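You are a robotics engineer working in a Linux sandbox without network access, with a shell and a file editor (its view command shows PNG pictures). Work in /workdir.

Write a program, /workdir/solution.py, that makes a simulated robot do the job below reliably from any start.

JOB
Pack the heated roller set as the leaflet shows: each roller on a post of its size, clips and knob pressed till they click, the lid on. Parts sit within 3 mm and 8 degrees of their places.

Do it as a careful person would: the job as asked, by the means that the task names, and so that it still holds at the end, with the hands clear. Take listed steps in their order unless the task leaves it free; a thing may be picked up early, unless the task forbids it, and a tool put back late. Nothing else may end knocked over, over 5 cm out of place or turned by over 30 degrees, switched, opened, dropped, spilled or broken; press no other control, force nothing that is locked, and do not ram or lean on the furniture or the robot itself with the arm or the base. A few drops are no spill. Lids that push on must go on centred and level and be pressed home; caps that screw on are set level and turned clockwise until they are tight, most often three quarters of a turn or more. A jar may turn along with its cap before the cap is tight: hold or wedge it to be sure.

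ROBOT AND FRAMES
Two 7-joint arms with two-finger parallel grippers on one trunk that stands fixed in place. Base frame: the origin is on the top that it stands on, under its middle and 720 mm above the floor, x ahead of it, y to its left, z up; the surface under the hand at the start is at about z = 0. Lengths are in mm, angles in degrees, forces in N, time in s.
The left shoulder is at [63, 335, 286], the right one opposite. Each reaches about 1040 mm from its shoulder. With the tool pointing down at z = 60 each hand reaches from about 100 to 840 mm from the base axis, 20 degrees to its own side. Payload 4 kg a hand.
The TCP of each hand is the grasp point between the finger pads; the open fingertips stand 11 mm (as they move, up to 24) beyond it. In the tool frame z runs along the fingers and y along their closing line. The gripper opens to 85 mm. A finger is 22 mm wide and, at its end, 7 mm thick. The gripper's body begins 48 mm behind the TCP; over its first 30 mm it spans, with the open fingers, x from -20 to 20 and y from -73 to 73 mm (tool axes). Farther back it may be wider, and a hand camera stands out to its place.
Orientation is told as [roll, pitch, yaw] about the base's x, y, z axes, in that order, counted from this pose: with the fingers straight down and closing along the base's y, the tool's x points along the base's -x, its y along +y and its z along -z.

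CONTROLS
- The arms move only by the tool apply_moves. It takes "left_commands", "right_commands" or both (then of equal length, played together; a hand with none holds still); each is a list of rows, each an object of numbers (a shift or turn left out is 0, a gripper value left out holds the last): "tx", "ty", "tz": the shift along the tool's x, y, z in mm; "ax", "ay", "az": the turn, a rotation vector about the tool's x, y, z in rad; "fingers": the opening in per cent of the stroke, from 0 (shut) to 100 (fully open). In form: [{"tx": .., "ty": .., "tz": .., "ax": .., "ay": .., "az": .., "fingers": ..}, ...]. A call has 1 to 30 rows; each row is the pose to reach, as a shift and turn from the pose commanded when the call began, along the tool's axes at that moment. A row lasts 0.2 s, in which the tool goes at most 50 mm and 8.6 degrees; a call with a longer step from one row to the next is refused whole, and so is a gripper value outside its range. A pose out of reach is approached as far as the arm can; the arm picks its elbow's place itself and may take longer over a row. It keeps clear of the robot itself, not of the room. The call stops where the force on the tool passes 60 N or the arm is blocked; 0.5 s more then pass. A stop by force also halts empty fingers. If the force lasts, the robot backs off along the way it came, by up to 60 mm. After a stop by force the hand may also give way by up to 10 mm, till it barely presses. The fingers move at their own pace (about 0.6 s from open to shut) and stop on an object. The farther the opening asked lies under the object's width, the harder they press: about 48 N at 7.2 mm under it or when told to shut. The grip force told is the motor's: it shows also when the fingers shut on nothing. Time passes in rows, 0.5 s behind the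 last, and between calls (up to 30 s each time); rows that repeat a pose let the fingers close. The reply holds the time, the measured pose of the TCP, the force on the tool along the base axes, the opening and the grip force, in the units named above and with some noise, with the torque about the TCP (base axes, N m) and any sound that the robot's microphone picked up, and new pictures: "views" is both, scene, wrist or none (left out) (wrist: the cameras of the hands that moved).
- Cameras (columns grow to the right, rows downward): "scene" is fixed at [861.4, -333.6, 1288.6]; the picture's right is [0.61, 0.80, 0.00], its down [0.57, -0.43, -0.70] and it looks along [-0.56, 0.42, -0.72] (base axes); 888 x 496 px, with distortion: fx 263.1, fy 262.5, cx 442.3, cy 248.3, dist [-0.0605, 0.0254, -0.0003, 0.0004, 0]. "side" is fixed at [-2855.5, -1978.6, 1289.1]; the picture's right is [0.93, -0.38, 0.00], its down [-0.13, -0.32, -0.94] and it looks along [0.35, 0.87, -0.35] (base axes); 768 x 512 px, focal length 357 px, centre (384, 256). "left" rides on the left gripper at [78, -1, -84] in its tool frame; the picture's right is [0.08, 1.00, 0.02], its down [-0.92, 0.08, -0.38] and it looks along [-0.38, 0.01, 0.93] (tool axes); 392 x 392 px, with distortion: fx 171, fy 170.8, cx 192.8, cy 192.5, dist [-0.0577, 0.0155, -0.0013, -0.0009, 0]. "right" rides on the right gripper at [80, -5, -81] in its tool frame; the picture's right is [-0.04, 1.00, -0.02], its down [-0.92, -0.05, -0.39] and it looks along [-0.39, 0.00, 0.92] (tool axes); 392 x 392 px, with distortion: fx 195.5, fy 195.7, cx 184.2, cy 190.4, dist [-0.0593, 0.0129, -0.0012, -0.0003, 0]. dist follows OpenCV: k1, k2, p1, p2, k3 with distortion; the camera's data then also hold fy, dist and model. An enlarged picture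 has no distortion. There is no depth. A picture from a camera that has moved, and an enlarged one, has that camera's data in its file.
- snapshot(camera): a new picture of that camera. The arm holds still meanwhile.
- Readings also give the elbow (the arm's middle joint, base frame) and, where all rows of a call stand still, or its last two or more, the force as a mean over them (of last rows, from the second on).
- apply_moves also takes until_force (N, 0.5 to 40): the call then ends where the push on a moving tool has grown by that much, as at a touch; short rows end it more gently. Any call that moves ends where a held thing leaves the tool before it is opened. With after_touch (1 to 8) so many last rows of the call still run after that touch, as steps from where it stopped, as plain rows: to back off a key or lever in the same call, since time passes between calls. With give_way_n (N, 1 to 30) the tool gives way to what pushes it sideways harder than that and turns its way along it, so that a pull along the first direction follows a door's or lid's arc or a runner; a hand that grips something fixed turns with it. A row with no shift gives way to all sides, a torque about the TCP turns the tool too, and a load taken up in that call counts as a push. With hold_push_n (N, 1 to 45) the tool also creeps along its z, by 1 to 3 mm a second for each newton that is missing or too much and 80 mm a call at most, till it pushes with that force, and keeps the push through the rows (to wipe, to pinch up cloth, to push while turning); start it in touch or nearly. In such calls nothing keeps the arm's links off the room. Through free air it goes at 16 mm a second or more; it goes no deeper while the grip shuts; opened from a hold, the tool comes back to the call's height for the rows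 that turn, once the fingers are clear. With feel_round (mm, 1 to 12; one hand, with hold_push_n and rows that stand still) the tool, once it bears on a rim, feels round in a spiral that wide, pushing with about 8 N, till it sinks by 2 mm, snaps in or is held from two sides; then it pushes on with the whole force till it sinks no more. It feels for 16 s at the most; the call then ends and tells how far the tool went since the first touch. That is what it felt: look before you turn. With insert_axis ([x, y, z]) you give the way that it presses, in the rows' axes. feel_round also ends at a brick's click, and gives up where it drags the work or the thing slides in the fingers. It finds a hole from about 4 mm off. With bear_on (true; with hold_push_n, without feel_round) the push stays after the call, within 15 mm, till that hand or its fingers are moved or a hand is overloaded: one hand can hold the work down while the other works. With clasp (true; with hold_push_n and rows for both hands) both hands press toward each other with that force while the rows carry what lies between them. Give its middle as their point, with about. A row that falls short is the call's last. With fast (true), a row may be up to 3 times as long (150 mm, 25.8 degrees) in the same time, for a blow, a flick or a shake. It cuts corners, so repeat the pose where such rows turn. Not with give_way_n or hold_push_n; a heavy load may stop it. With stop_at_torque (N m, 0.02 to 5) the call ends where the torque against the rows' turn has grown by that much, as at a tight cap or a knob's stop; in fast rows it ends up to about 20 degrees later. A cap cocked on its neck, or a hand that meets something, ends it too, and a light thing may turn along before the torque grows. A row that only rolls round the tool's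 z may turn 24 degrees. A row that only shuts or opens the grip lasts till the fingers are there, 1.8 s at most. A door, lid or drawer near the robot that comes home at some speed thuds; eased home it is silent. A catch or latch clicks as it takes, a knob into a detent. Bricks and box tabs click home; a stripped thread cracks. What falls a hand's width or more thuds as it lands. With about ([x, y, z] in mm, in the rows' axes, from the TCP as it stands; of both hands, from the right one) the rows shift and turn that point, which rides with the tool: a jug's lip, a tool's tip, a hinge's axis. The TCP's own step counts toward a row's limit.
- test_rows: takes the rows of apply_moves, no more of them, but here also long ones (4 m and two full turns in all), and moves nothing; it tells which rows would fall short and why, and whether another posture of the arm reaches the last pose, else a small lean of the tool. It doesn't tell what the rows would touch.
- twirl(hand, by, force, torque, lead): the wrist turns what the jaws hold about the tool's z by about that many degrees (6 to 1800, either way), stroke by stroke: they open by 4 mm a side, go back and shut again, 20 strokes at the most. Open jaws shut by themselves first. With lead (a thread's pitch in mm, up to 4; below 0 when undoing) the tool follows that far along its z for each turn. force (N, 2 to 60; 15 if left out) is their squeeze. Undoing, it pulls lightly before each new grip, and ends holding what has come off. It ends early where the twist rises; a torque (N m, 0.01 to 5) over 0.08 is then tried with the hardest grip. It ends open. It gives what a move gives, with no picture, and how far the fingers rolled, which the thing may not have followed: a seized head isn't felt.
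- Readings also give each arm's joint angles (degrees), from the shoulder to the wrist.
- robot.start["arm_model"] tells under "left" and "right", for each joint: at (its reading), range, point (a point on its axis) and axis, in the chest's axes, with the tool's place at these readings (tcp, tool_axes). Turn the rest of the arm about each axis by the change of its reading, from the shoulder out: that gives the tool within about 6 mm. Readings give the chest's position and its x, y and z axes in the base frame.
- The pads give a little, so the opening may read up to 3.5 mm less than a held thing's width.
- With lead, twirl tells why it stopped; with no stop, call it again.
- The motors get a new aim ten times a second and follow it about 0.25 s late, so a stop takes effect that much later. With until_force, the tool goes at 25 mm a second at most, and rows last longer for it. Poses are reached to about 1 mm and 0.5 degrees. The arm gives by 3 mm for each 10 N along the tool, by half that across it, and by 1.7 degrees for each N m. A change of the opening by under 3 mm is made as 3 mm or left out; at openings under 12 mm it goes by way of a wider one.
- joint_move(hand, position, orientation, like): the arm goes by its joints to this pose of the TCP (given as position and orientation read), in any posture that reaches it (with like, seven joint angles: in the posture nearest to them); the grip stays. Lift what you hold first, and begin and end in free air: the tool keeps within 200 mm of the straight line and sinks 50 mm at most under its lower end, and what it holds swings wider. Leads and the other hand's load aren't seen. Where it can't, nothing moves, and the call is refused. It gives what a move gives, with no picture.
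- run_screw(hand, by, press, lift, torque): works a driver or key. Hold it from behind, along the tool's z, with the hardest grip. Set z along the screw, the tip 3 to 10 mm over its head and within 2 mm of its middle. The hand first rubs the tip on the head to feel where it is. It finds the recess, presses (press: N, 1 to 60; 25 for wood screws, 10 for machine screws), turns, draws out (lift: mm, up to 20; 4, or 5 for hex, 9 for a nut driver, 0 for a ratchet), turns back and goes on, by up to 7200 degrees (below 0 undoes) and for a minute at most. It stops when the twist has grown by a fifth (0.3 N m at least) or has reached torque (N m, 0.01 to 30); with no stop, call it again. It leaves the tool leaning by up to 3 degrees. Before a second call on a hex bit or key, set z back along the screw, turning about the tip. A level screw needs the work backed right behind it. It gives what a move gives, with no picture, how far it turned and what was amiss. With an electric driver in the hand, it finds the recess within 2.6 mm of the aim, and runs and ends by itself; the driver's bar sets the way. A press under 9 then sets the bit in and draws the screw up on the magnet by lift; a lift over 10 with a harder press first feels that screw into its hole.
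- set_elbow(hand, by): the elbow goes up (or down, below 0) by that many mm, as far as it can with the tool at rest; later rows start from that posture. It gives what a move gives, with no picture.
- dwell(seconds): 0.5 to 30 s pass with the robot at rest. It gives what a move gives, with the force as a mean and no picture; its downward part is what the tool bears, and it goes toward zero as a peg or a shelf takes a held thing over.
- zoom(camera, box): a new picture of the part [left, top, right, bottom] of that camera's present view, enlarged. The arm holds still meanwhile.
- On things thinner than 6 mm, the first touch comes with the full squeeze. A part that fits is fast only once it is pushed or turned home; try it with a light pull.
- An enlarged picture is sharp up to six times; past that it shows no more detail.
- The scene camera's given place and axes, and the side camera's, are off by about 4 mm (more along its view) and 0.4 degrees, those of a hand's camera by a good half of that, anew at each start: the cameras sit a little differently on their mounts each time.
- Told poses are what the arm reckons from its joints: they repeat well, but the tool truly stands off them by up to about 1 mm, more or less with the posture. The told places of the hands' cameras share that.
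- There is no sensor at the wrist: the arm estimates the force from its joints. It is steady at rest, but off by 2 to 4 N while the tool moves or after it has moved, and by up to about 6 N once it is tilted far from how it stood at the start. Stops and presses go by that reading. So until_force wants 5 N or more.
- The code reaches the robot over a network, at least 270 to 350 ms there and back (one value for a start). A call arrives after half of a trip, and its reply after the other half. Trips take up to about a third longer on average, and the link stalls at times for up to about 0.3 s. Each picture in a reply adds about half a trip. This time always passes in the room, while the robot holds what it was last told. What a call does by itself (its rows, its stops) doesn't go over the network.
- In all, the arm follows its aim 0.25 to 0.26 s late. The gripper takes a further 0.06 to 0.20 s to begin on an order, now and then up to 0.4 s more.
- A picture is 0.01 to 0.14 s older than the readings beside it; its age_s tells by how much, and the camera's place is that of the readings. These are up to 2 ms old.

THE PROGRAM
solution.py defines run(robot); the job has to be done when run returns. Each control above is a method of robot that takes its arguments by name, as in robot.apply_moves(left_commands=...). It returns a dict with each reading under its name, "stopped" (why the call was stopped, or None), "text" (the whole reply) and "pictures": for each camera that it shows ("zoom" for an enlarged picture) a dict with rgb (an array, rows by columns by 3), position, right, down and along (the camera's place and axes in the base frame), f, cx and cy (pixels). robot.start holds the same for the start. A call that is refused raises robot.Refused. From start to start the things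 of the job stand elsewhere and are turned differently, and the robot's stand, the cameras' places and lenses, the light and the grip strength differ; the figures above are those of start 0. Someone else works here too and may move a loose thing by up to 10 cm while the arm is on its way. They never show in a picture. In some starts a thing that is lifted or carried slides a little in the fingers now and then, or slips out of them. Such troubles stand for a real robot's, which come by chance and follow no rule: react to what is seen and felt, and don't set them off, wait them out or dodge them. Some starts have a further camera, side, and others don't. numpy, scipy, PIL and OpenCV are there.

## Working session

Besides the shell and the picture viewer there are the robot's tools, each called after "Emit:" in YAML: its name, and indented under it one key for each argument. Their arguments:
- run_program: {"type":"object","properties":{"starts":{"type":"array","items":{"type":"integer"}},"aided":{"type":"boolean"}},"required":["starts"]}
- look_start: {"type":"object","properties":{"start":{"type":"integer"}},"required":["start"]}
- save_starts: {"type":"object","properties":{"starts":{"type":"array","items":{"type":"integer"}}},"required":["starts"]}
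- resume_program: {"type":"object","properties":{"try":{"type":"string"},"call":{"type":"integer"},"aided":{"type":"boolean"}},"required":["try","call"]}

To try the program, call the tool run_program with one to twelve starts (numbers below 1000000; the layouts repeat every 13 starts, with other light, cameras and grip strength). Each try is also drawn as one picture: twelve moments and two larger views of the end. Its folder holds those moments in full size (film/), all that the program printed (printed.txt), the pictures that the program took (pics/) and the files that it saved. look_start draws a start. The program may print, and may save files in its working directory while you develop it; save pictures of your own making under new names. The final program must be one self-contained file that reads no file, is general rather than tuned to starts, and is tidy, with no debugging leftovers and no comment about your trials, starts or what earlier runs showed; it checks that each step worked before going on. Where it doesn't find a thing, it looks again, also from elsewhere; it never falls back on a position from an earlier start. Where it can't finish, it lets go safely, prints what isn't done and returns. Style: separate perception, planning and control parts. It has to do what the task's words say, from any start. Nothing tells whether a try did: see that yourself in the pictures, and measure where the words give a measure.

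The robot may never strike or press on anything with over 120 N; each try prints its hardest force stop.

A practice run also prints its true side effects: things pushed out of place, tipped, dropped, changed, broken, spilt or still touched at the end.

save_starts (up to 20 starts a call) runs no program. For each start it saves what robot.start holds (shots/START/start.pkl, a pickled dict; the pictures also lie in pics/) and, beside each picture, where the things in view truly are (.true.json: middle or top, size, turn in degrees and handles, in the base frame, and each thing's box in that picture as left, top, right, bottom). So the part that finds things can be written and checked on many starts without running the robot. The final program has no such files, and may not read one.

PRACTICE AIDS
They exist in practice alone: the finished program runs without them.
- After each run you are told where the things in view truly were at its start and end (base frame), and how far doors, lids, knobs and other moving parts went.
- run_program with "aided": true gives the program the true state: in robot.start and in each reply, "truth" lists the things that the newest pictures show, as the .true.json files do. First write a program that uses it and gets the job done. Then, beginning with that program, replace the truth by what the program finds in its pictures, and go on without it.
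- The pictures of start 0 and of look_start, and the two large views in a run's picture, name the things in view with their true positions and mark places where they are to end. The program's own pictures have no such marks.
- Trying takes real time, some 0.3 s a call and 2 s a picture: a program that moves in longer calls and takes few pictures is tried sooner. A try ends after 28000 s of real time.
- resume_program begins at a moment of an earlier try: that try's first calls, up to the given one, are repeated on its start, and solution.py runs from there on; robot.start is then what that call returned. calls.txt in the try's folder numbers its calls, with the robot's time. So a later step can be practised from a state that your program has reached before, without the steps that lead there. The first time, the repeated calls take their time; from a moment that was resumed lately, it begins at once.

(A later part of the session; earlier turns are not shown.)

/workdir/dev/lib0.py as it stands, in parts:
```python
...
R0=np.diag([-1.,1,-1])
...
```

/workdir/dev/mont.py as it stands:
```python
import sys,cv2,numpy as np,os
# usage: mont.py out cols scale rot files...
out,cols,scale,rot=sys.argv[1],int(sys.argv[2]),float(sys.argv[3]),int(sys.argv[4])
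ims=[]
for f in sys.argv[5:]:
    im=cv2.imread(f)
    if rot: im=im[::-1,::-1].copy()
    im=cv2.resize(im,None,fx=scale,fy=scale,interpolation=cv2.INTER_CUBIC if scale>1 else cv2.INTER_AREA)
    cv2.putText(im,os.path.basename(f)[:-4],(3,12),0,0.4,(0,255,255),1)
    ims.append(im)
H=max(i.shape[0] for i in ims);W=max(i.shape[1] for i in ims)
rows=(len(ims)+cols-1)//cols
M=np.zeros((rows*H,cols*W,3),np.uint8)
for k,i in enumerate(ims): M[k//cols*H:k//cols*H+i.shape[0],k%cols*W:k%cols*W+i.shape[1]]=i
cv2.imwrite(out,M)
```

View /workdir/pics/a.png

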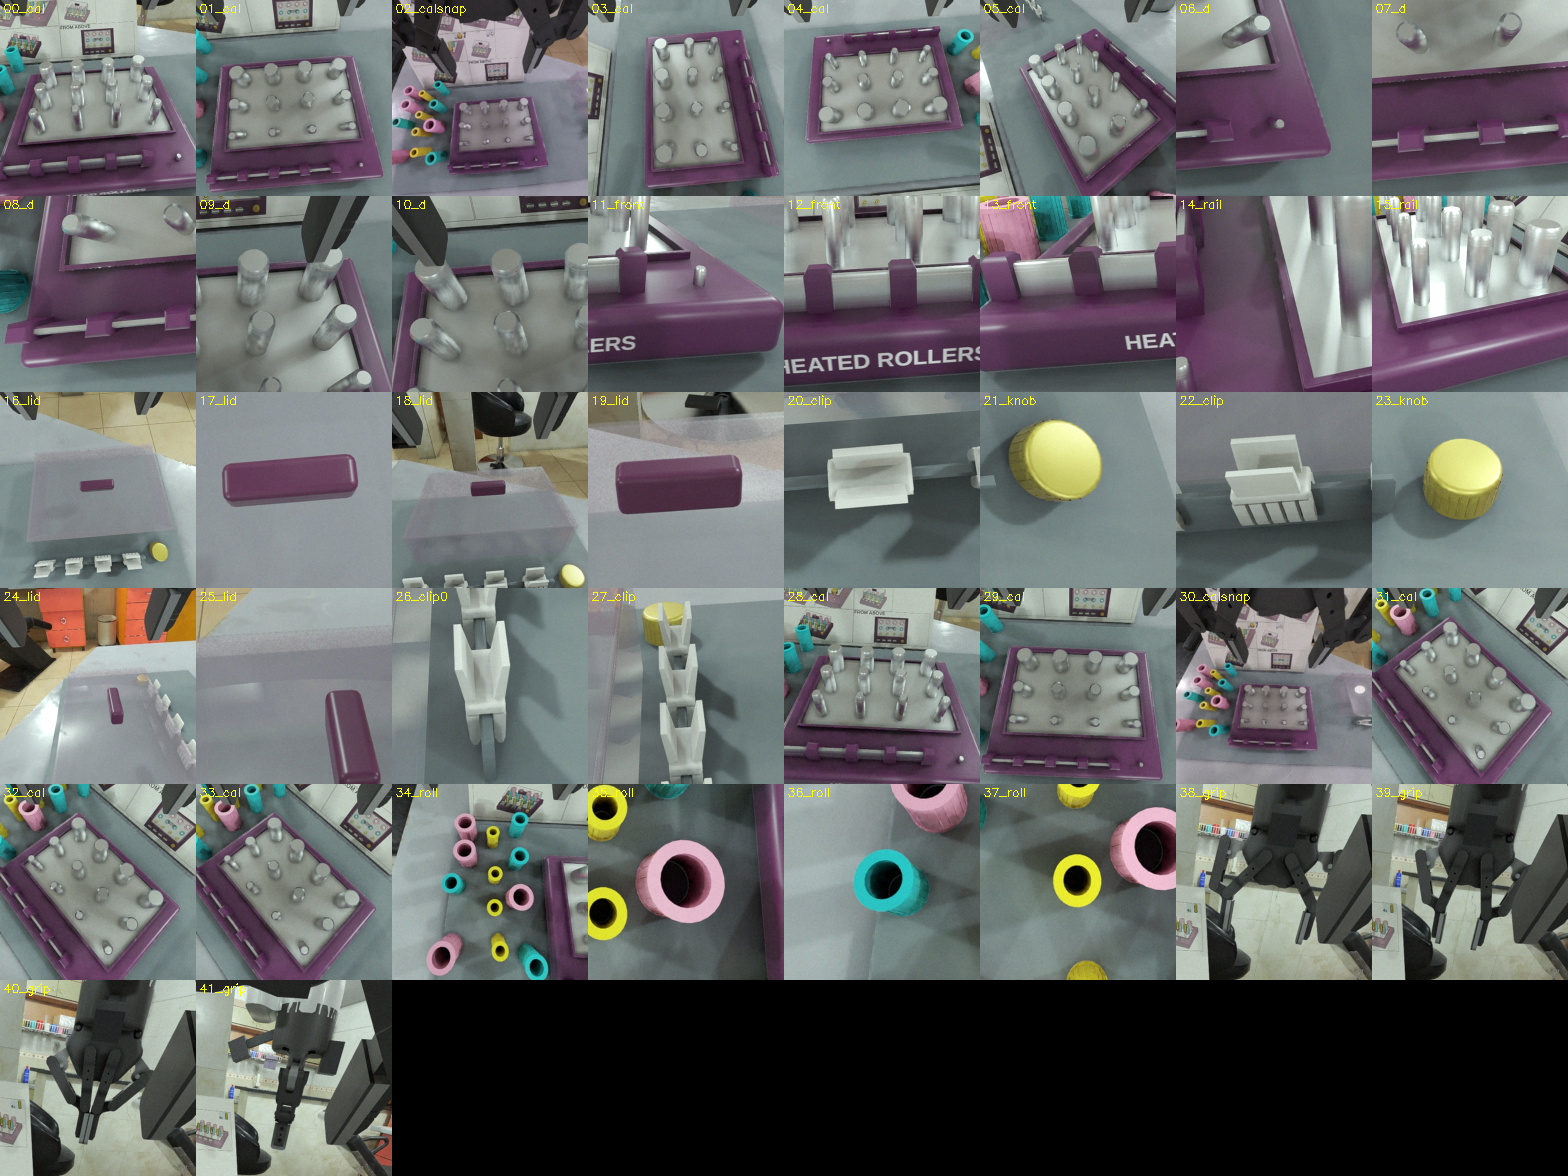

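```bash
cd /workdir && cat > dev/kin.py <<'EOF'
import numpy as np,pickle
from scipy.spatial.transform import Rotation as Rot
from scipy.optimize import least_squares
np.set_printoptions(precision=1,suppress=True,linewidth=200)
d=pickle.load(open('shots/0/start.pkl','rb'))
def fk(m,q):
    R=np.eye(3);t=np.zeros(3);P=[];A=[]
    for i in range(7):
        a=np.array(m['axis'][i]);p=np.array(m['point'][i])
        P.append(R@p+t+[0,0,286]);A.append(R@a)
        Ri=Rot.from_rotvec(a/np.linalg.norm(a)*np.radians(q[i]-m['at'][i])).as_matrix()
        t=t+R@(p-Ri@p);R=R@Ri
    return R@np.array(m['tcp'])+t+[0,0,286],R@np.array(m['tool_axes']).T,np.array(P),np.array(A)
if __name__=='__main__':
  for h in('left','right'):
    m=d['arm_model'][h]
    p,R,P,A=fk(m,np.zeros(7));print(p,R,np.c_[P,A],sep='\n')
  m=d['arm_model']['left']
  print(fk(m,[-104.1, -34.7, -96.0, 99.1, -35.1, 79.0, -165.4])[:2])
  for z in (30,60,100,150,200,250,300):
    o=[]
    for r in (140,160,180,200,220,240,280,350,500,600,650,700,750):
      f=lambda q:np.r_[fk(m,[0,q[0],0,q[1],0,180-q[0]-q[1],0])[0][[0,2]]-[60+r,z]]
      s=least_squares(f,[30,100]);q=s.x
      o.append('%d:%d,%d,%d%s'%(r,q[0],q[1],180-q.sum(),'!' if s.cost>1 or q[1]>145 or 180-q.sum()>117 else ''))
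    print(z,' '.join(o))
EOF
python3 dev/kin.py; python3 dev/mont.py pics/a.png 4 1 1 pics/r6/3[89]*.png pics/r6/4*.png pics/r6/1[1235]*.png
```

```text
[  60.   328.5 1330.7]
[[-1.  0.  0.]
 [-0. -1. -0.]
 [ 0. -0.  1.]]
[[  60.   330.   157.7    0.     0.    -1. ]
 [  60.   335.4  286.    -0.     1.     0. ]
 [  60.   341.7  496.4    0.    -0.     1. ]
 [  60.   335.4  706.8   -0.     1.     0. ]
 [  60.   329.   915.3    0.    -0.     1. ]
 [  60.   328.9 1021.2   -0.     1.     0. ]
 [  60.   328.6 1188.7    0.    -0.     1. ]]
[  59.9 -328.7 1330.7]
[[-1.  0.  0.]
 [-0. -1. -0.]
 [-0. -0.  1.]]
[[  60.  -330.   157.7    0.     0.     1. ]
 [  60.1 -335.4  286.    -0.     1.     0. ]
 [  60.  -341.7  496.4   -0.    -0.    -1. ]
 [  59.9 -335.4  706.8   -0.     1.     0. ]
 [  60.  -329.   915.2   -0.    -0.    -1. ]
 [  59.9 -328.8 1021.2    0.     1.     0. ]
 [  60.  -328.6 1188.7   -0.     0.    -1. ]]
(array([407.8, 161.6, 256. ]), array([[-1.,  0.,  0.],
       [ 0.,  1.,  0.],
       [-0.,  0., -1.]]))
30 140:32,163,-15! 160:30,159,-9! 180:29,155,-4! 200:29,151,0! 220:29,148,2! 240:29,144,5 280:30,137,11 350:34,124,20 500:45,95,39 600:55,70,53 650:61,55,62 700:70,34,74 750:85,0,94!
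60 140:19,160,0! 160:19,156,3! 180:19,153,6! 200:20,149,9! 220:21,146,11! 240:22,143,14 280:25,136,18 350:29,123,26 500:42,94,43 600:52,69,57 650:59,54,65 700:69,33,77 750:83,0,96!
100 140:4,155,19! 160:6,152,20! 180:8,149,21! 200:10,146,22! 220:12,143,24 240:14,140,25 280:18,133,28 350:24,121,34 500:38,92,49 600:49,67,62 650:57,52,70 700:67,29,82 750:80,0,99!
150 140:-8,148,39! 160:-4,146,38! 180:-1,143,38 200:0,141,38 220:3,138,38 240:5,135,38 280:10,129,40 350:18,117,43 500:34,89,56 600:46,64,68 650:54,48,77 700:66,22,90 750:76,0,103!
200 140:-16,141,54 160:-12,139,53 180:-9,137,52 200:-6,134,51 220:-3,132,51 240:0,129,51 280:4,123,51 350:13,113,53 500:31,84,64 600:44,59,75 650:53,42,84 700:70,3,105 750:73,0,106!
250 140:-21,133,67 160:-17,131,66 180:-14,129,64 200:-11,127,63 220:-8,125,62 240:-5,122,62 280:0,117,62 350:9,107,63 500:28,79,72 600:43,53,83 650:53,33,93 700:68,0,111! 750:69,0,110!
300 140:-23,124,78 160:-20,123,76 180:-17,121,75 200:-14,119,74 220:-11,117,73 240:-8,115,72 280:-2,110,72 350:6,100,72 500:26,72,80 600:42,44,92 650:55,18,105 700:65,0,114! 750:66,0,113!
```

View /workdir/pics/a.png

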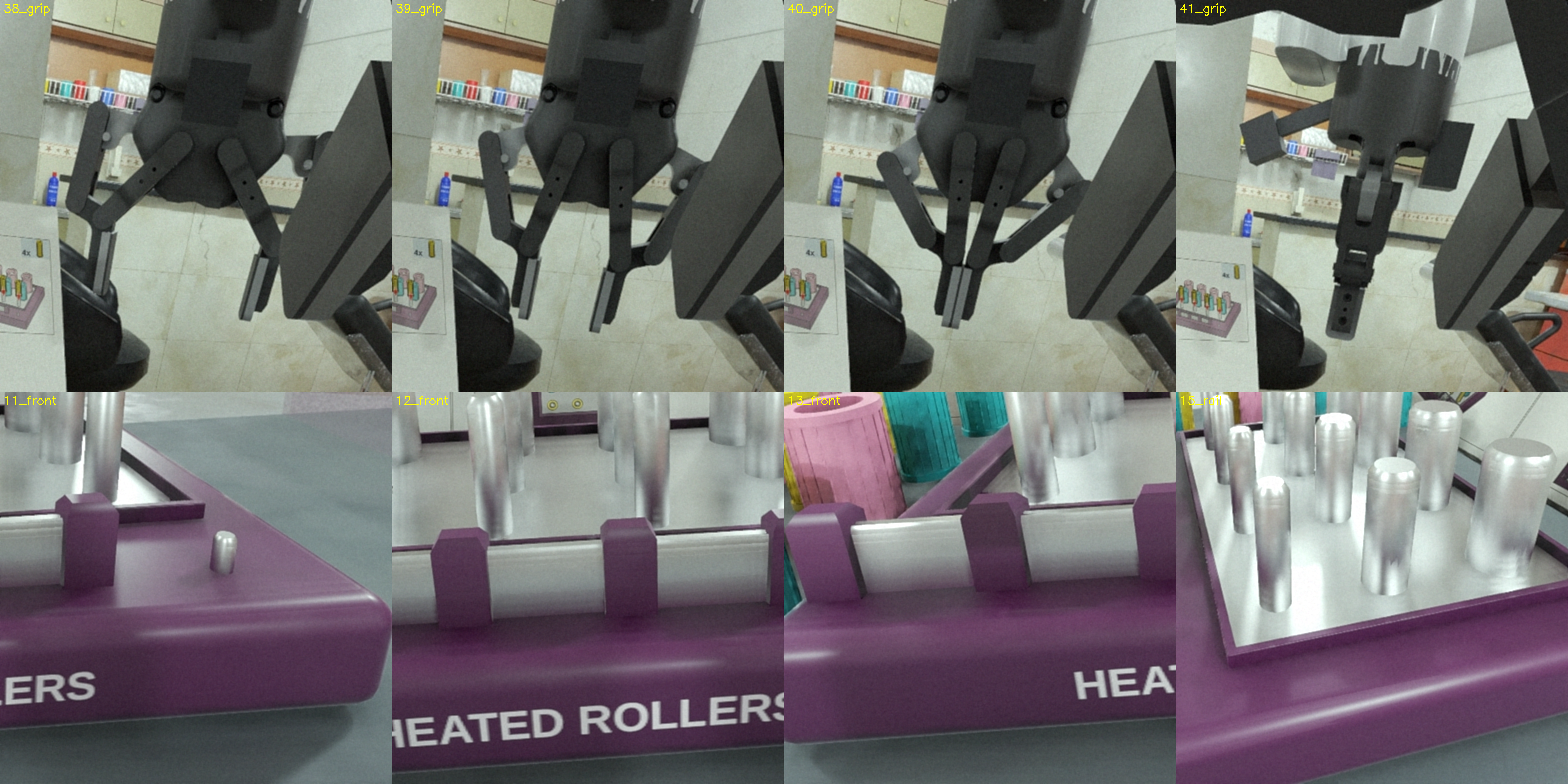

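```bash
cd /workdir && cat > dev/g.py <<'EOF'
import numpy as np,cv2,pickle
from scipy.spatial.transform import Rotation as Rot
from scipy.optimize import least_squares
from scipy.ndimage import map_coordinates,gaussian_filter1d
np.set_printoptions(precision=2,suppress=True,linewidth=200)
class V:
    def __init__(s,p,d=np.zeros(6)):
        s.rgb=p['rgb'];s.p0=np.array(p['position']);R=np.c_[p['right'],p['down'],p['along']];u,_,v=np.linalg.svd(R);s.R0=u@v
        s.f=np.array([p['f'],p.get('fy',p['f'])]);s.c=np.array([p['cx'],p['cy']])-0.5;s.k=np.array(p.get('dist',np.zeros(5)));s.set(d)
    def set(s,d):
        s.p=s.p0+s.R0@d[:3];s.R=s.R0@Rot.from_rotvec(np.radians(d[3:6])).as_matrix();return s
    def proj(s,P):
        q=(np.asarray(P,float)-s.p)@s.R;x=q[...,0]/q[...,2];y=q[...,1]/q[...,2];r=x*x+y*y;k=s.k;g=1+k[0]*r+k[1]*r*r
        return np.stack([x*g+2*k[2]*x*y+k[3]*(r+2*x*x),y*g+k[2]*(r+2*y*y)+2*k[3]*x*y],-1)*s.f+s.c
    def ray(s,uv):
        q=np.r_[(np.array(uv)-s.c)/s.f,1];return s.R@q
    def hit(s,uv,z):
        r=s.ray(uv);return s.p+r*(z-s.p[2])/r[2]
def Rz(a): return Rot.from_euler('z',a,degrees=True).as_matrix()
def rect(v,o,ex,ey,xr,yr,sc,grid=10):
    xs=np.arange(xr[0],xr[1],1/sc);ys=np.arange(yr[1],yr[0],-1/sc)
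    P=np.array(o)+xs[None,:,None]*np.array(ex)+ys[:,None,None]*np.array(ey)
    uv=v.proj(P).astype(np.float32);im=cv2.remap(v.rgb[...,::-1].copy(),uv[...,0],uv[...,1],cv2.INTER_CUBIC)
    for x in range(int(np.ceil(xr[0]/grid))*grid,int(xr[1]),grid):
        for y in range(int(np.ceil(yr[0]/grid))*grid,int(yr[1]),grid):
            cv2.circle(im,(int(round((x-xr[0])*sc)),int(round((yr[1]-y)*sc))),1,(0,255,255) if x%(5*grid)==0 or y%(5*grid)==0 else (0,200,0),-1)
    for x in range(int(np.ceil(xr[0]/grid/2))*grid*2,int(xr[1]),grid*2): cv2.putText(im,str(x),(int((x-xr[0])*sc)-8,10),0,0.35,(0,0,255))
    for y in range(int(np.ceil(yr[0]/grid/2))*grid*2,int(yr[1]),grid*2): cv2.putText(im,str(y),(0,int((yr[1]-y)*sc)+4),0,0.35,(0,0,255))
    return im
def load(r): return pickle.load(open(f'runs/{r}/log.pkl','rb'))
EOF
cat > dev/t1.py <<'EOF'
from g import *
L=load('006_start0')
R=Rz(2.5)
ims=[rect(V(L[i][2]),[395,160,48],-R[:,1],R[:,0],(-145,145),(-125,100),2.7) for i in (1,4)]
cv2.imwrite('pics/a.png',np.hstack(ims))
EOF
python3 dev/t1.py
```

```text
(no output)
```

View /workdir/pics/a.png

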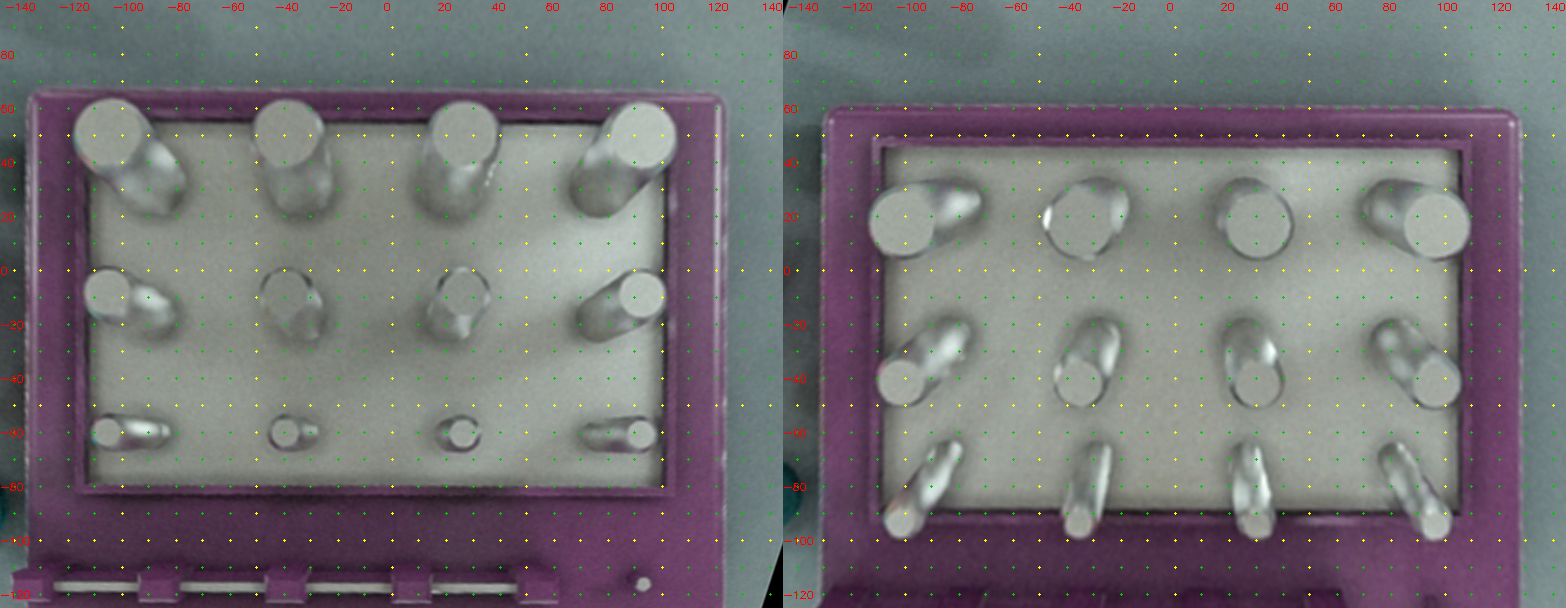

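```bash
cd /workdir && cat >> dev/g.py <<'EOF'
def seg(a,b,n):
    a=np.array(a,float);b=np.array(b,float);t=(np.arange(n)+.5)[:,None]/n
    return a+(b-a)*t,np.tile((b-a)/np.linalg.norm(b-a),(n,1))
def circ(c,r,n,a0=0,a1=360):
    a=np.radians(a0+(a1-a0)*(np.arange(n)+.5)/n);return np.array(c,float)+r*np.c_[np.cos(a),np.sin(a),0*a],np.c_[-np.sin(a),np.cos(a),0*a]
def cat(l): return np.vstack([a for a,b in l]),np.vstack([b for a,b in l])
def find(v,P,T,reach,minq=6):
    uv=v.proj(P);t=v.proj(P+T*.1)-uv;t/=np.linalg.norm(t,axis=1)[:,None];n=np.c_[-t[:,1],t[:,0]]
    s=np.arange(-reach-2,reach+2.01,.25);G=uv[:,None,None]+s[None,:,None,None]*n[:,None,None]+np.array([-1.5,-.5,.5,1.5])[None,None,:,None]*t[:,None,None]
    pr=np.stack([map_coordinates(v.rgb[...,c].astype(float),[G[...,1],G[...,0]],order=1,mode='nearest').mean(2) for c in range(3)],-1)
    g=np.linalg.norm(gaussian_filter1d(pr,2.5,axis=1,order=1),axis=2)*4
    i=np.argmax((g*np.exp(-.5*(s/reach)**2))[:,8:-8],1)+8;k=np.arange(len(P))
    for _ in range(3): i=np.clip(i+np.argmax(np.c_[g[k,i-1],g[k,i],g[k,i+1]],1)-1,1,len(s)-2)
    a,b,c=g[k,i-1],g[k,i],g[k,i+1];off=s[i]+.25*np.clip(.5*(a-c)/(a-2*b+c-1e-9),-1,1)
    ok=(b>minq)&(b>=a)&(b>=c)&(uv>3).all(1)&(uv<388).all(1)
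    return uv+off[:,None]*n,n,ok
def fit(views,model,x0,free,reaches,prior={},minq=6):
    x=dict(x0)
    def un(z):
        y=dict(x);y.update(zip(free,z));return y
    def prep(v,y): return v.set(np.array([y.get(v.tag+str(i),0.) for i in range(6)]))
    for reach in reaches:
        M=[find(prep(v,x),*model(x,v),reach,minq) for v in views]
        def res(z):
            y=un(z);return np.concatenate([(((prep(v,y).proj(model(y,v)[0])-m)*n).sum(1))[ok] for v,(m,n,ok) in zip(views,M)]+[[(y[k]-x0[k])/s*.1 for k,s in prior.items()]])
        s=least_squares(res,[x[k] for k in free],loss='cauchy',f_scale=max(.4,reach/4),x_scale='jac',max_nfev=30);x=un(s.x)
    print('n',len(s.fun),'med',np.median(abs(s.fun)));print(' '.join('%s=%.2f'%(k,x[k]) for k in free))
    for v in views: prep(v,x)
    return x
def draw(v,P,sc=2):
    im=cv2.resize(v.rgb[...,::-1],None,fx=sc,fy=sc,interpolation=cv2.INTER_CUBIC)
    for u in (v.proj(P)+.5)*sc-.5:
        if 0<=u[0]<im.shape[1]-1 and 0<=u[1]<im.shape[0]-1: cv2.circle(im,(int(round(u[0]*16)),int(round(u[1]*16))),12,(0,255,0),-1,cv2.LINE_AA,4)
    return im[::-1,::-1]
def tile(ims,c):
    while len(ims)%c: ims.append(ims[0]*0)
    return np.vstack([np.hstack(ims[i:i+c]) for i in range(0,len(ims),c)])
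def mk(e):
    v=V(e[2]);v.tag=e[1][0];return v
EOF
cat > dev/t2.py <<'EOF'
from g import *
L=load('006_start0');K=load('005_start0')
views=[mk(L[i]) for i in (0,1,3,4,5)]+[mk(K[i]) for i in (4,)]
def model(x,v):
    R=Rz(x['yaw']);o=np.array([x['x'],x['y'],x['z']]);c=R.T@(v.p0-[377,163,50]);a,b=x['a'],x['b'];l=[]
    for s in(1,-1):
        z=x['h'] if s*c[0]>68 else 0;e=0 if z else x['g'];l.append(seg([s*(a-e),-100,z],[s*(a-e),100,z],40))
        z=x['h'] if s*c[1]>108 else 0;e=0 if z else x['g'];l.append(seg([-62,s*(b-e),z],[62,s*(b-e),z],30))
    P,T=cat(l);return P@R.T+o,T@R.T
x=dict(x=377,y=163,z=50,yaw=2,a=67,b=107,h=4,g=0,**{'r%d'%i:0 for i in range(6)})
pr={'r%d'%i:(2 if i<3 else .3) for i in range(6)}
x=fit(views,model,x,['x','y','z','yaw']+list(pr),[10,6],pr)
x=fit(views,model,x,['x','y','z','yaw','a','b','h']+list(pr),[4,2,2],pr)
pickle.dump(x,open('dev/x.pkl','wb'))
cv2.imwrite('pics/a.png',tile([draw(v,model(x,v)[0],1.3) for v in views],3))
R=Rz(x['yaw']);o=np.array([x['x'],x['y'],x['z']]);d=np.array([x['r%d'%i] for i in range(6)])
ims=[rect(V(L[i][2],d),o+[0,0,18],-R[:,1],R[:,0],xr,(-125,-55),4.5) for i,xr in ((8,(-150,-35)),(7,(-55,60)),(6,(30,145)))]
ims2=[rect(V(L[i][2],d),o-R[:,0]*97,-R[:,1],R[:,2],xr,(-30,40),4.5) for i,xr in ((13,(-150,-35)),(12,(-55,60)),(11,(30,145)))]
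cv2.imwrite('pics/b.png',np.vstack([np.hstack(ims),np.hstack(ims2)]))
EOF
python3 dev/t2.py
```

```text
n 821 med 0.6848166526808656
x=377.65 y=164.13 z=48.06 yaw=1.60 r0=1.12 r1=-0.43 r2=-0.75 r3=0.56 r4=-0.82 r5=0.50
n 776 med 0.2018736981949404
x=377.62 y=164.37 z=47.84 yaw=2.37 a=67.86 b=109.30 h=6.44 r0=-2.66 r1=1.34 r2=-5.41 r3=0.75 r4=0.02 r5=-0.08
```

View /workdir/pics/a.png

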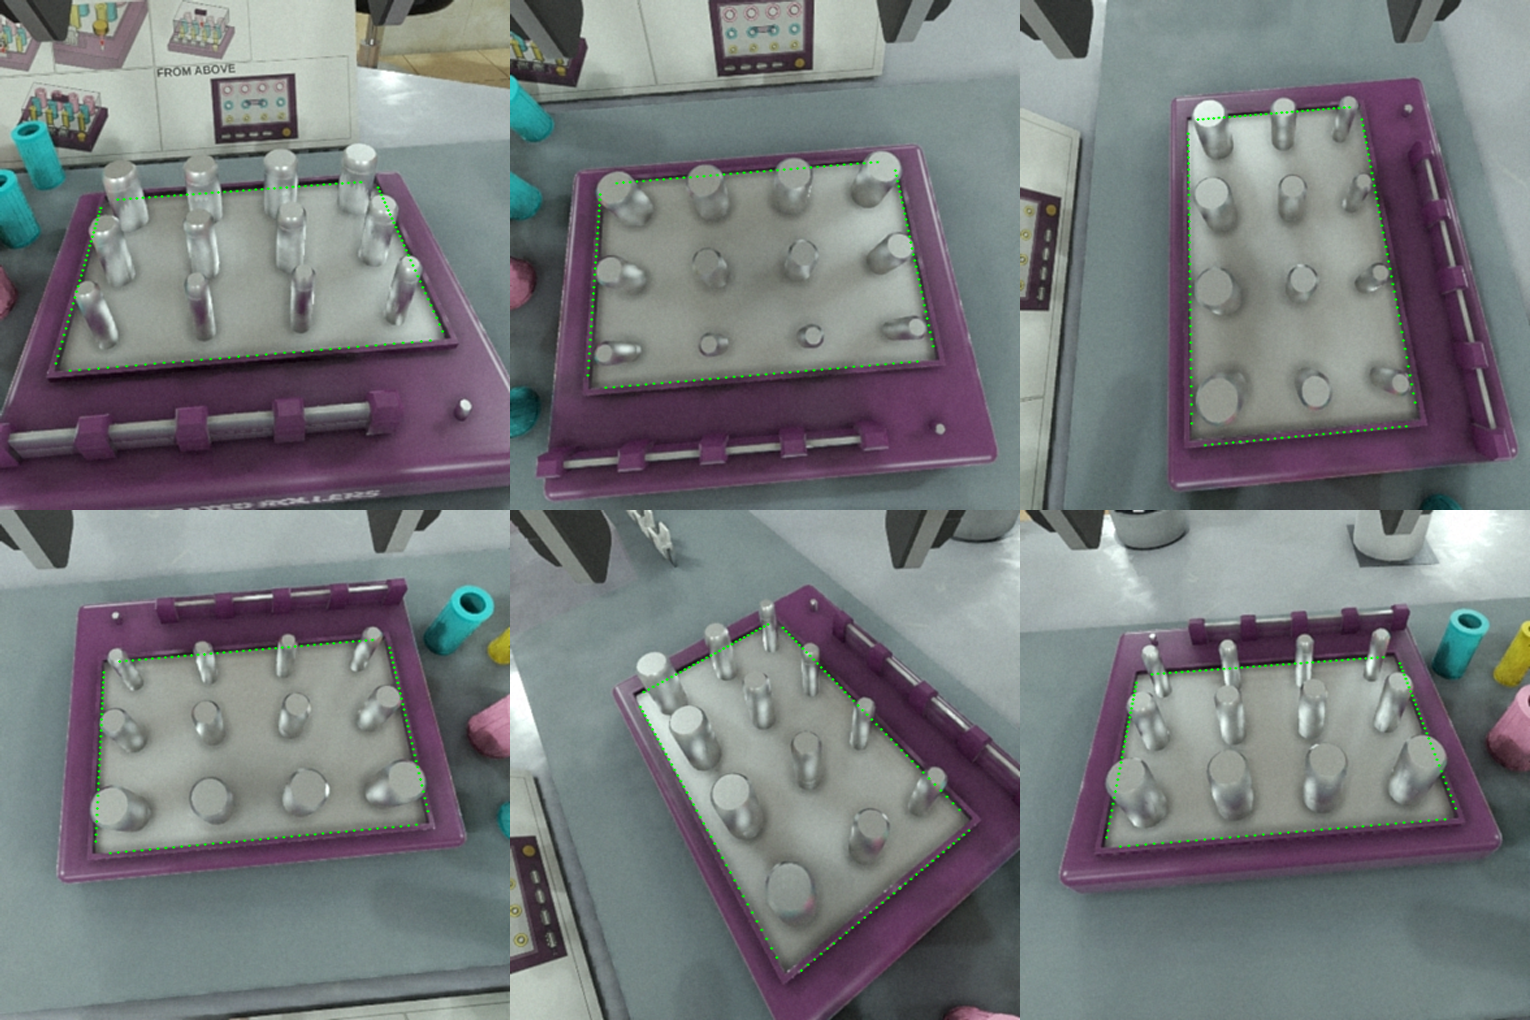

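View /workdir/pics/b.png

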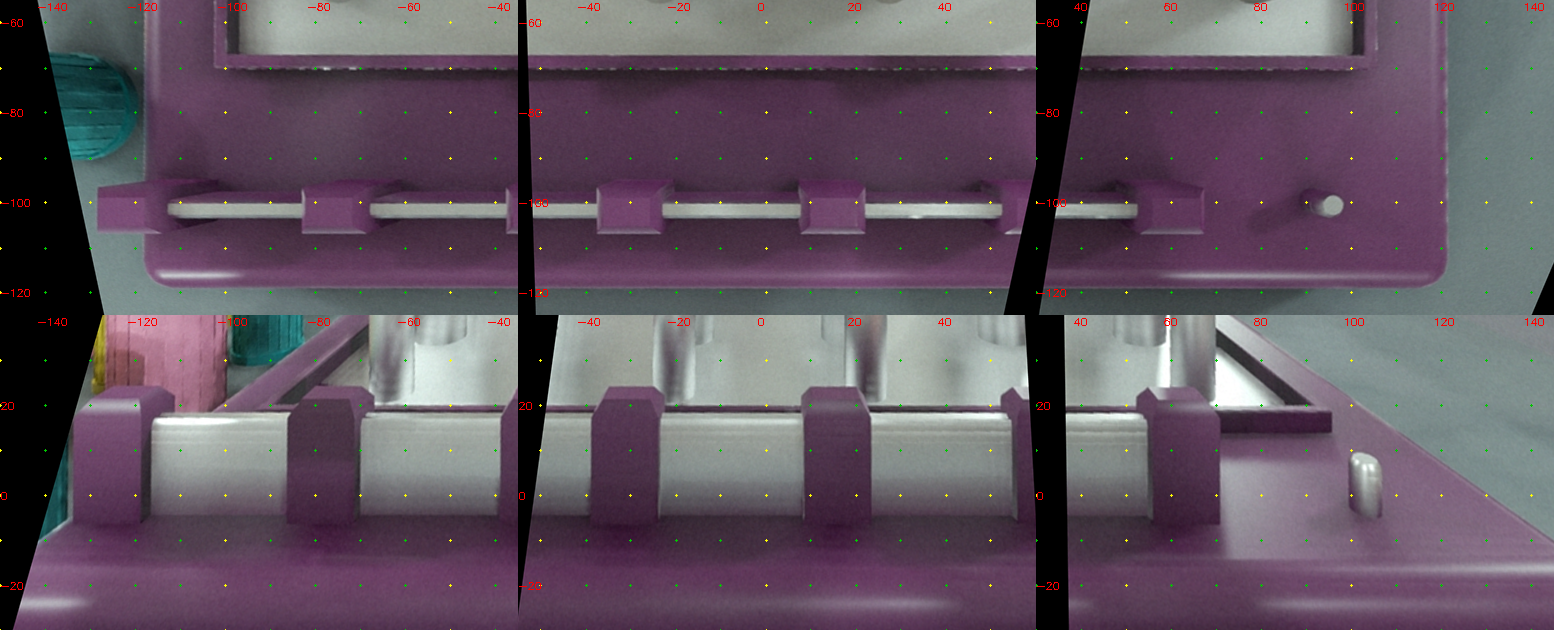

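```bash
cd /workdir && cat > dev/t3.py <<'EOF'
from g import *
L=load('006_start0');K=load('005_start0')
views=[mk(L[i]) for i in (0,1,3,4,5,6,7,8,9,10,15,28,29,31)]+[mk(K[i]) for i in (4,7,8,9,10,11)]
def model(x,v):
    R=Rz(x['yaw']);o=np.array([x['x'],x['y'],x['z']]);c=R.T@(v.p0-[377,163,50]);a,b=x['a'],x['b'];l=[]
    if v.tag=='l': o=o+[x['ox'],x['oy'],x['oz']]
    for s in(1,-1):
        z=x['h'] if s*c[0]>68 else 0;e=0 if z else x['g'];l.append(seg([s*(a-e),-100,z],[s*(a-e),100,z],40))
        z=x['h'] if s*c[1]>108 else 0;e=0 if z else x['g'];l.append(seg([-62,s*(b-e),z],[62,s*(b-e),z],30))
    for k in range(3):
        for j in range(4): l.append(circ([x['px%d'%k],(j-1.5)*x['py']+x['py0'],x['H']],x['pr%d'%k],16))
    l.append(circ([x['sx'],x['sy'],x['sz']],x['sr'],16))
    if abs(c[0]+101)<70:
      for j in range(4):
        y=x['by']+j*x['bp']
        for s in(1,-1): l.append(seg([x['bx']+s*x['bw'],y-10,x['bz']],[x['bx']+s*x['bw'],y+10,x['bz']],6))
    P,T=cat(l);return P@R.T+o,T@R.T
x=pickle.load(open('dev/x.pkl','rb'))
x.update(px0=44,px1=-5,px2=-46,py=54,py0=0,H=53,pr0=10,pr1=6.5,pr2=4,sx=-101.5,sy=-99,sz=9,sr=2.3,bx=-101.5,by=-38,bp=46,bz=18,bw=1.5,ox=0,oy=0,oz=0,**{'l%d'%i:0 for i in range(6)})
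pl={'l%d'%i:(2 if i<3 else .3) for i in range(6)}
x=fit([v for v in views if v.tag=='l'],model,x,list(pl),[12,6,3],pl)
x=fit(views,model,x,'px0 px1 px2 py H sx sy sz bx'.split(),[5,3])
pr={'l%d'%i:(4 if i<3 else .6) for i in range(6)};pr.update(ox=.5,oy=.5,oz=.5)
x=fit(views,model,x,[k for k in x if k not in('by','bp')],[2.5,1.5],pr)
pickle.dump(x,open('dev/x2.pkl','wb'))
cv2.imwrite('pics/a.png',tile([draw(v,model(x,v)[0],1) for v in views[:12]],4))
EOF
time python3 dev/t3.py
```

```text
n 1075 med 0.9492430299787687
l0=3.30 l1=5.37 l2=5.15 l3=1.46 l4=-0.23 l5=-0.24
n 3929 med 0.9022041607389875
px0=44.68 px1=-4.29 px2=-47.29 py=54.55 H=51.91 sx=-101.48 sy=-98.38 sz=11.88 bx=-101.78
n 3996 med 0.2256222171615829
x=377.75 y=164.36 z=47.76 yaw=2.11 a=67.79 b=108.93 h=4.76 g=-0.26 r0=-1.75 r1=-1.95 r2=-6.13 r3=0.16 r4=-0.18 r5=0.07 px0=45.09 px1=-4.87 px2=-48.84 py=55.87 py0=-1.45 H=49.46 pr0=9.98 pr1=6.97 pr2=4.24 sx=-102.78 sy=-99.20 sz=10.51 sr=2.34 bx=-102.88 bz=20.21 bw=1.60 ox=0.05 oy=0.06 oz=0.43 l0=0.89 l1=-2.45 l2=0.29 l3=-0.06 l4=-0.02 l5=0.05
real	0m12.250s
user	0m16.846s
sys	0m0.060s
```

View /workdir/pics/a.png

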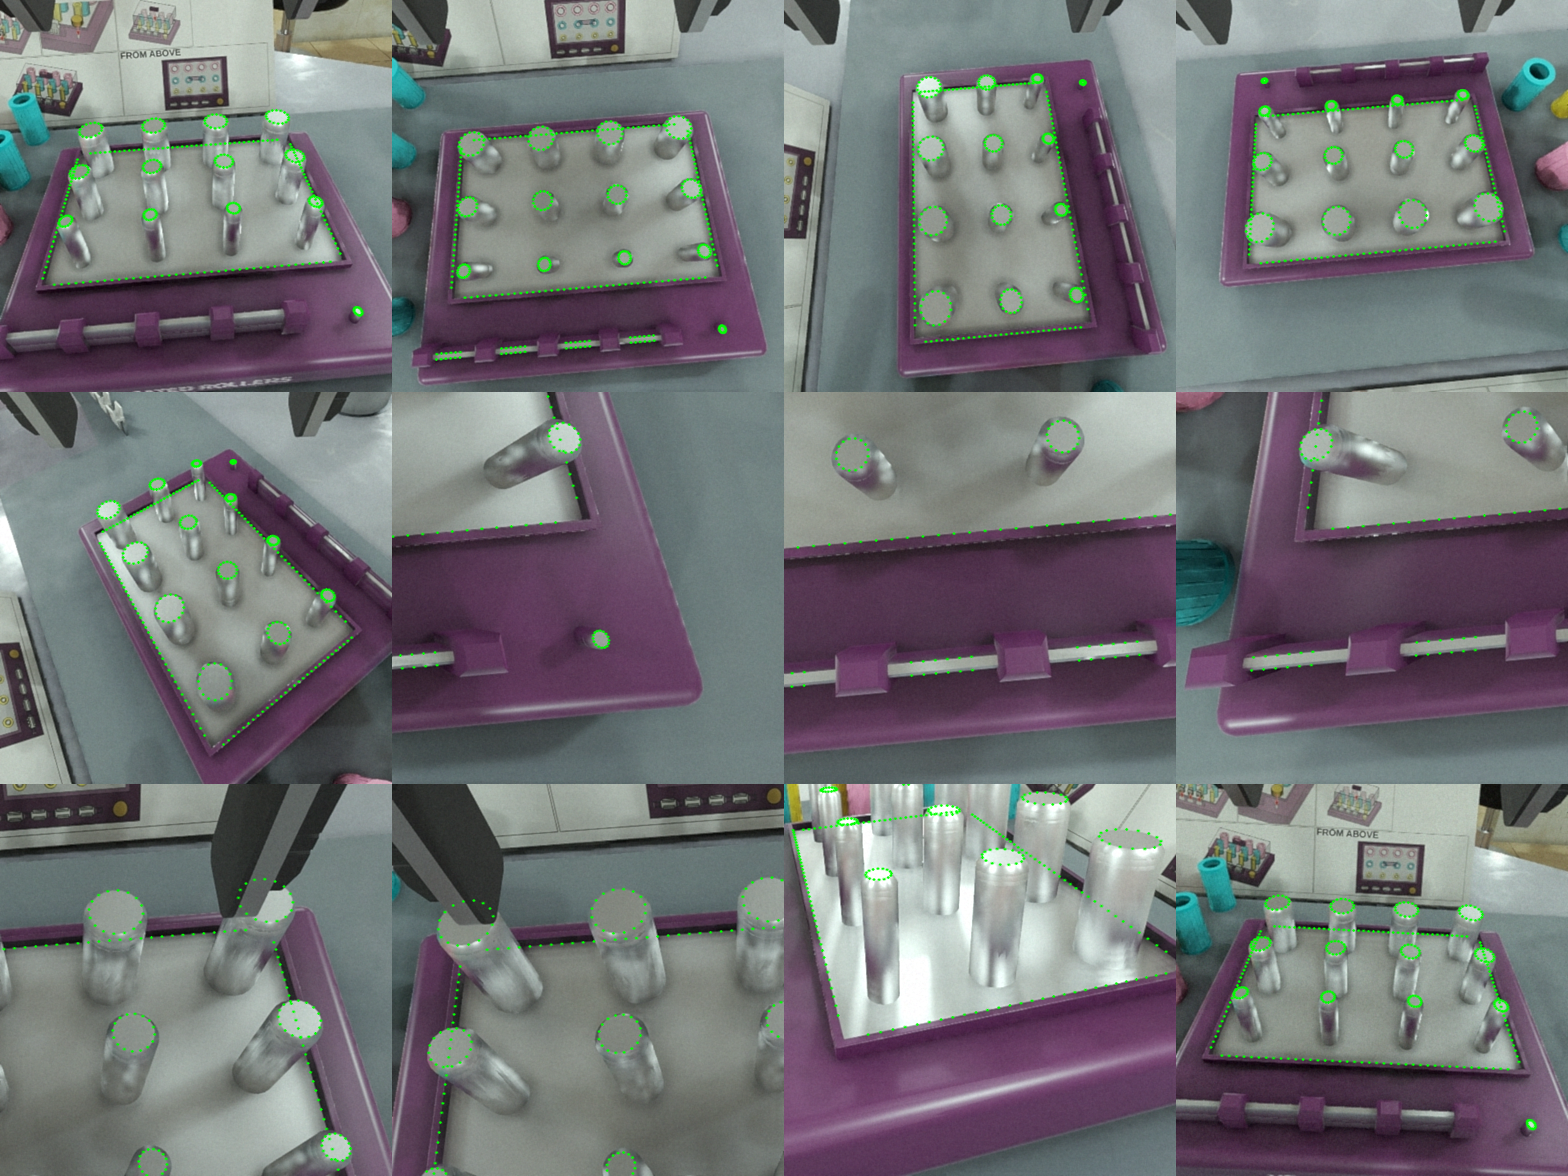

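```bash
cd /workdir && cat >> dev/g.py <<'EOF'
def fit(views,model,x0,free,reaches,prior={},minq=6,mean={}):
    x=dict(x0)
    def un(z):
        y=dict(x);y.update(zip(free,z));return y
    def prep(v,y): return v.set(np.array([y.get(v.tag+str(i),0.) for i in range(6)]))
    W=np.array([(.5/prior.get(k,20))**2 for k in free]);z0=np.array([mean.get(k,x0[k]) for k in free],float)
    for reach in reaches:
        M=[find(prep(v,x),*model(x,v),reach,minq) for v in views]
        def res(z):
            y=un(z);return np.concatenate([(((prep(v,y).proj(model(y,v)[0])-m)*n).sum(1))[ok] for v,(m,n,ok) in zip(views,M)])
        z=np.array([x[k] for k in free],float);r=res(z);J=np.array([(res(z+e*1e-3)-r)/1e-3 for e in np.eye(len(z))]).T;d=z*0
        for sc in np.geomspace(reach/1.5,max(.35,reach/6),12):
            w=1/(1+((r+J@d)/sc)**2)**2;d=-np.linalg.solve(J.T@(J*w[:,None])+np.diag(W),J.T@(w*r)+W*(z-z0))
        x=un(z+d);r=r+J@d
    print('n',len(r),'med %.2f in %.2f'%(np.median(abs(r)),(abs(r)<1).mean()));print(' '.join('%s=%.2f'%(k,x[k]) for k in free))
    for v in views: prep(v,x)
    return x
EOF
python3 - <<'EOF'
s=open('/workdir/dev/t3.py').read()
i=s.index("x=pickle.load")
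open('/workdir/dev/t3m.py','w').write(s[:i])
open('/workdir/dev/t3.py','w').write("""from t3m import *
x=pickle.load(open('dev/x2.pkl','rb'));x.update(y=x['y']+x['py0'],sy=x['sy']-x['py0'],py0=0,b=107.5,g=0)
pr={h+'%d'%i:(4 if i<3 else .6) for i in range(6) for h in 'lr'};pr.update(ox=.5,oy=.5,oz=.5)
x=fit(views,model,x,[k for k in x if k not in('by','bp')],[4,3,2.5,2,1.5,1.5],pr,mean={k:0 for k in pr})
pickle.dump(x,open('dev/x3.pkl','wb'))
R=Rz(x['yaw']);o=np.array([x['x'],x['y'],x['z']]);d=np.array([x['r%d'%i] for i in range(6)])
ims=[rect(V(L[i][2],d),o+[0,0,x['bz']],-R[:,1],R[:,0],xr,(-125,-85),4.5) for i,xr in ((8,(-150,-35)),(7,(-55,60)),(6,(30,145)))]
ims3=[rect(V(L[i][2],d),o+[0,0,x['h']],-R[:,1],R[:,0],xr,(-85,-50),4.5) for i,xr in ((8,(-150,-35)),(7,(-55,60)),(6,(30,145)))]
ims2=[rect(V(L[i][2],d),o+R[:,0]*(x['bx']-6),-R[:,1],R[:,2],xr,(-50,40),4.5) for i,xr in ((13,(-150,-35)),(12,(-55,60)),(11,(30,145)))]
cv2.imwrite('pics/b.png',np.vstack([np.hstack(ims3),np.hstack(ims),np.hstack(ims2)]))
""")
EOF
time python3 dev/t3.py
```

```text
n 3984 med 0.21 in 0.92
x=377.80 y=162.96 z=47.92 yaw=2.14 a=67.88 b=107.64 h=4.59 g=-0.22 r0=-1.87 r1=-2.04 r2=-6.45 r3=0.13 r4=-0.15 r5=0.04 px0=45.15 px1=-4.89 px2=-48.91 py=55.94 py0=-0.05 H=49.36 pr0=9.99 pr1=6.98 pr2=4.23 sx=-102.96 sy=-97.92 sz=10.38 sr=2.37 bx=-103.08 bz=19.62 bw=1.60 ox=0.05 oy=0.05 oz=0.38 l0=1.10 l1=-2.68 l2=-0.03 l3=-0.11 l4=-0.06 l5=-0.00
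real	0m3.026s
user	0m3.752s
sys	0m0.104s
```

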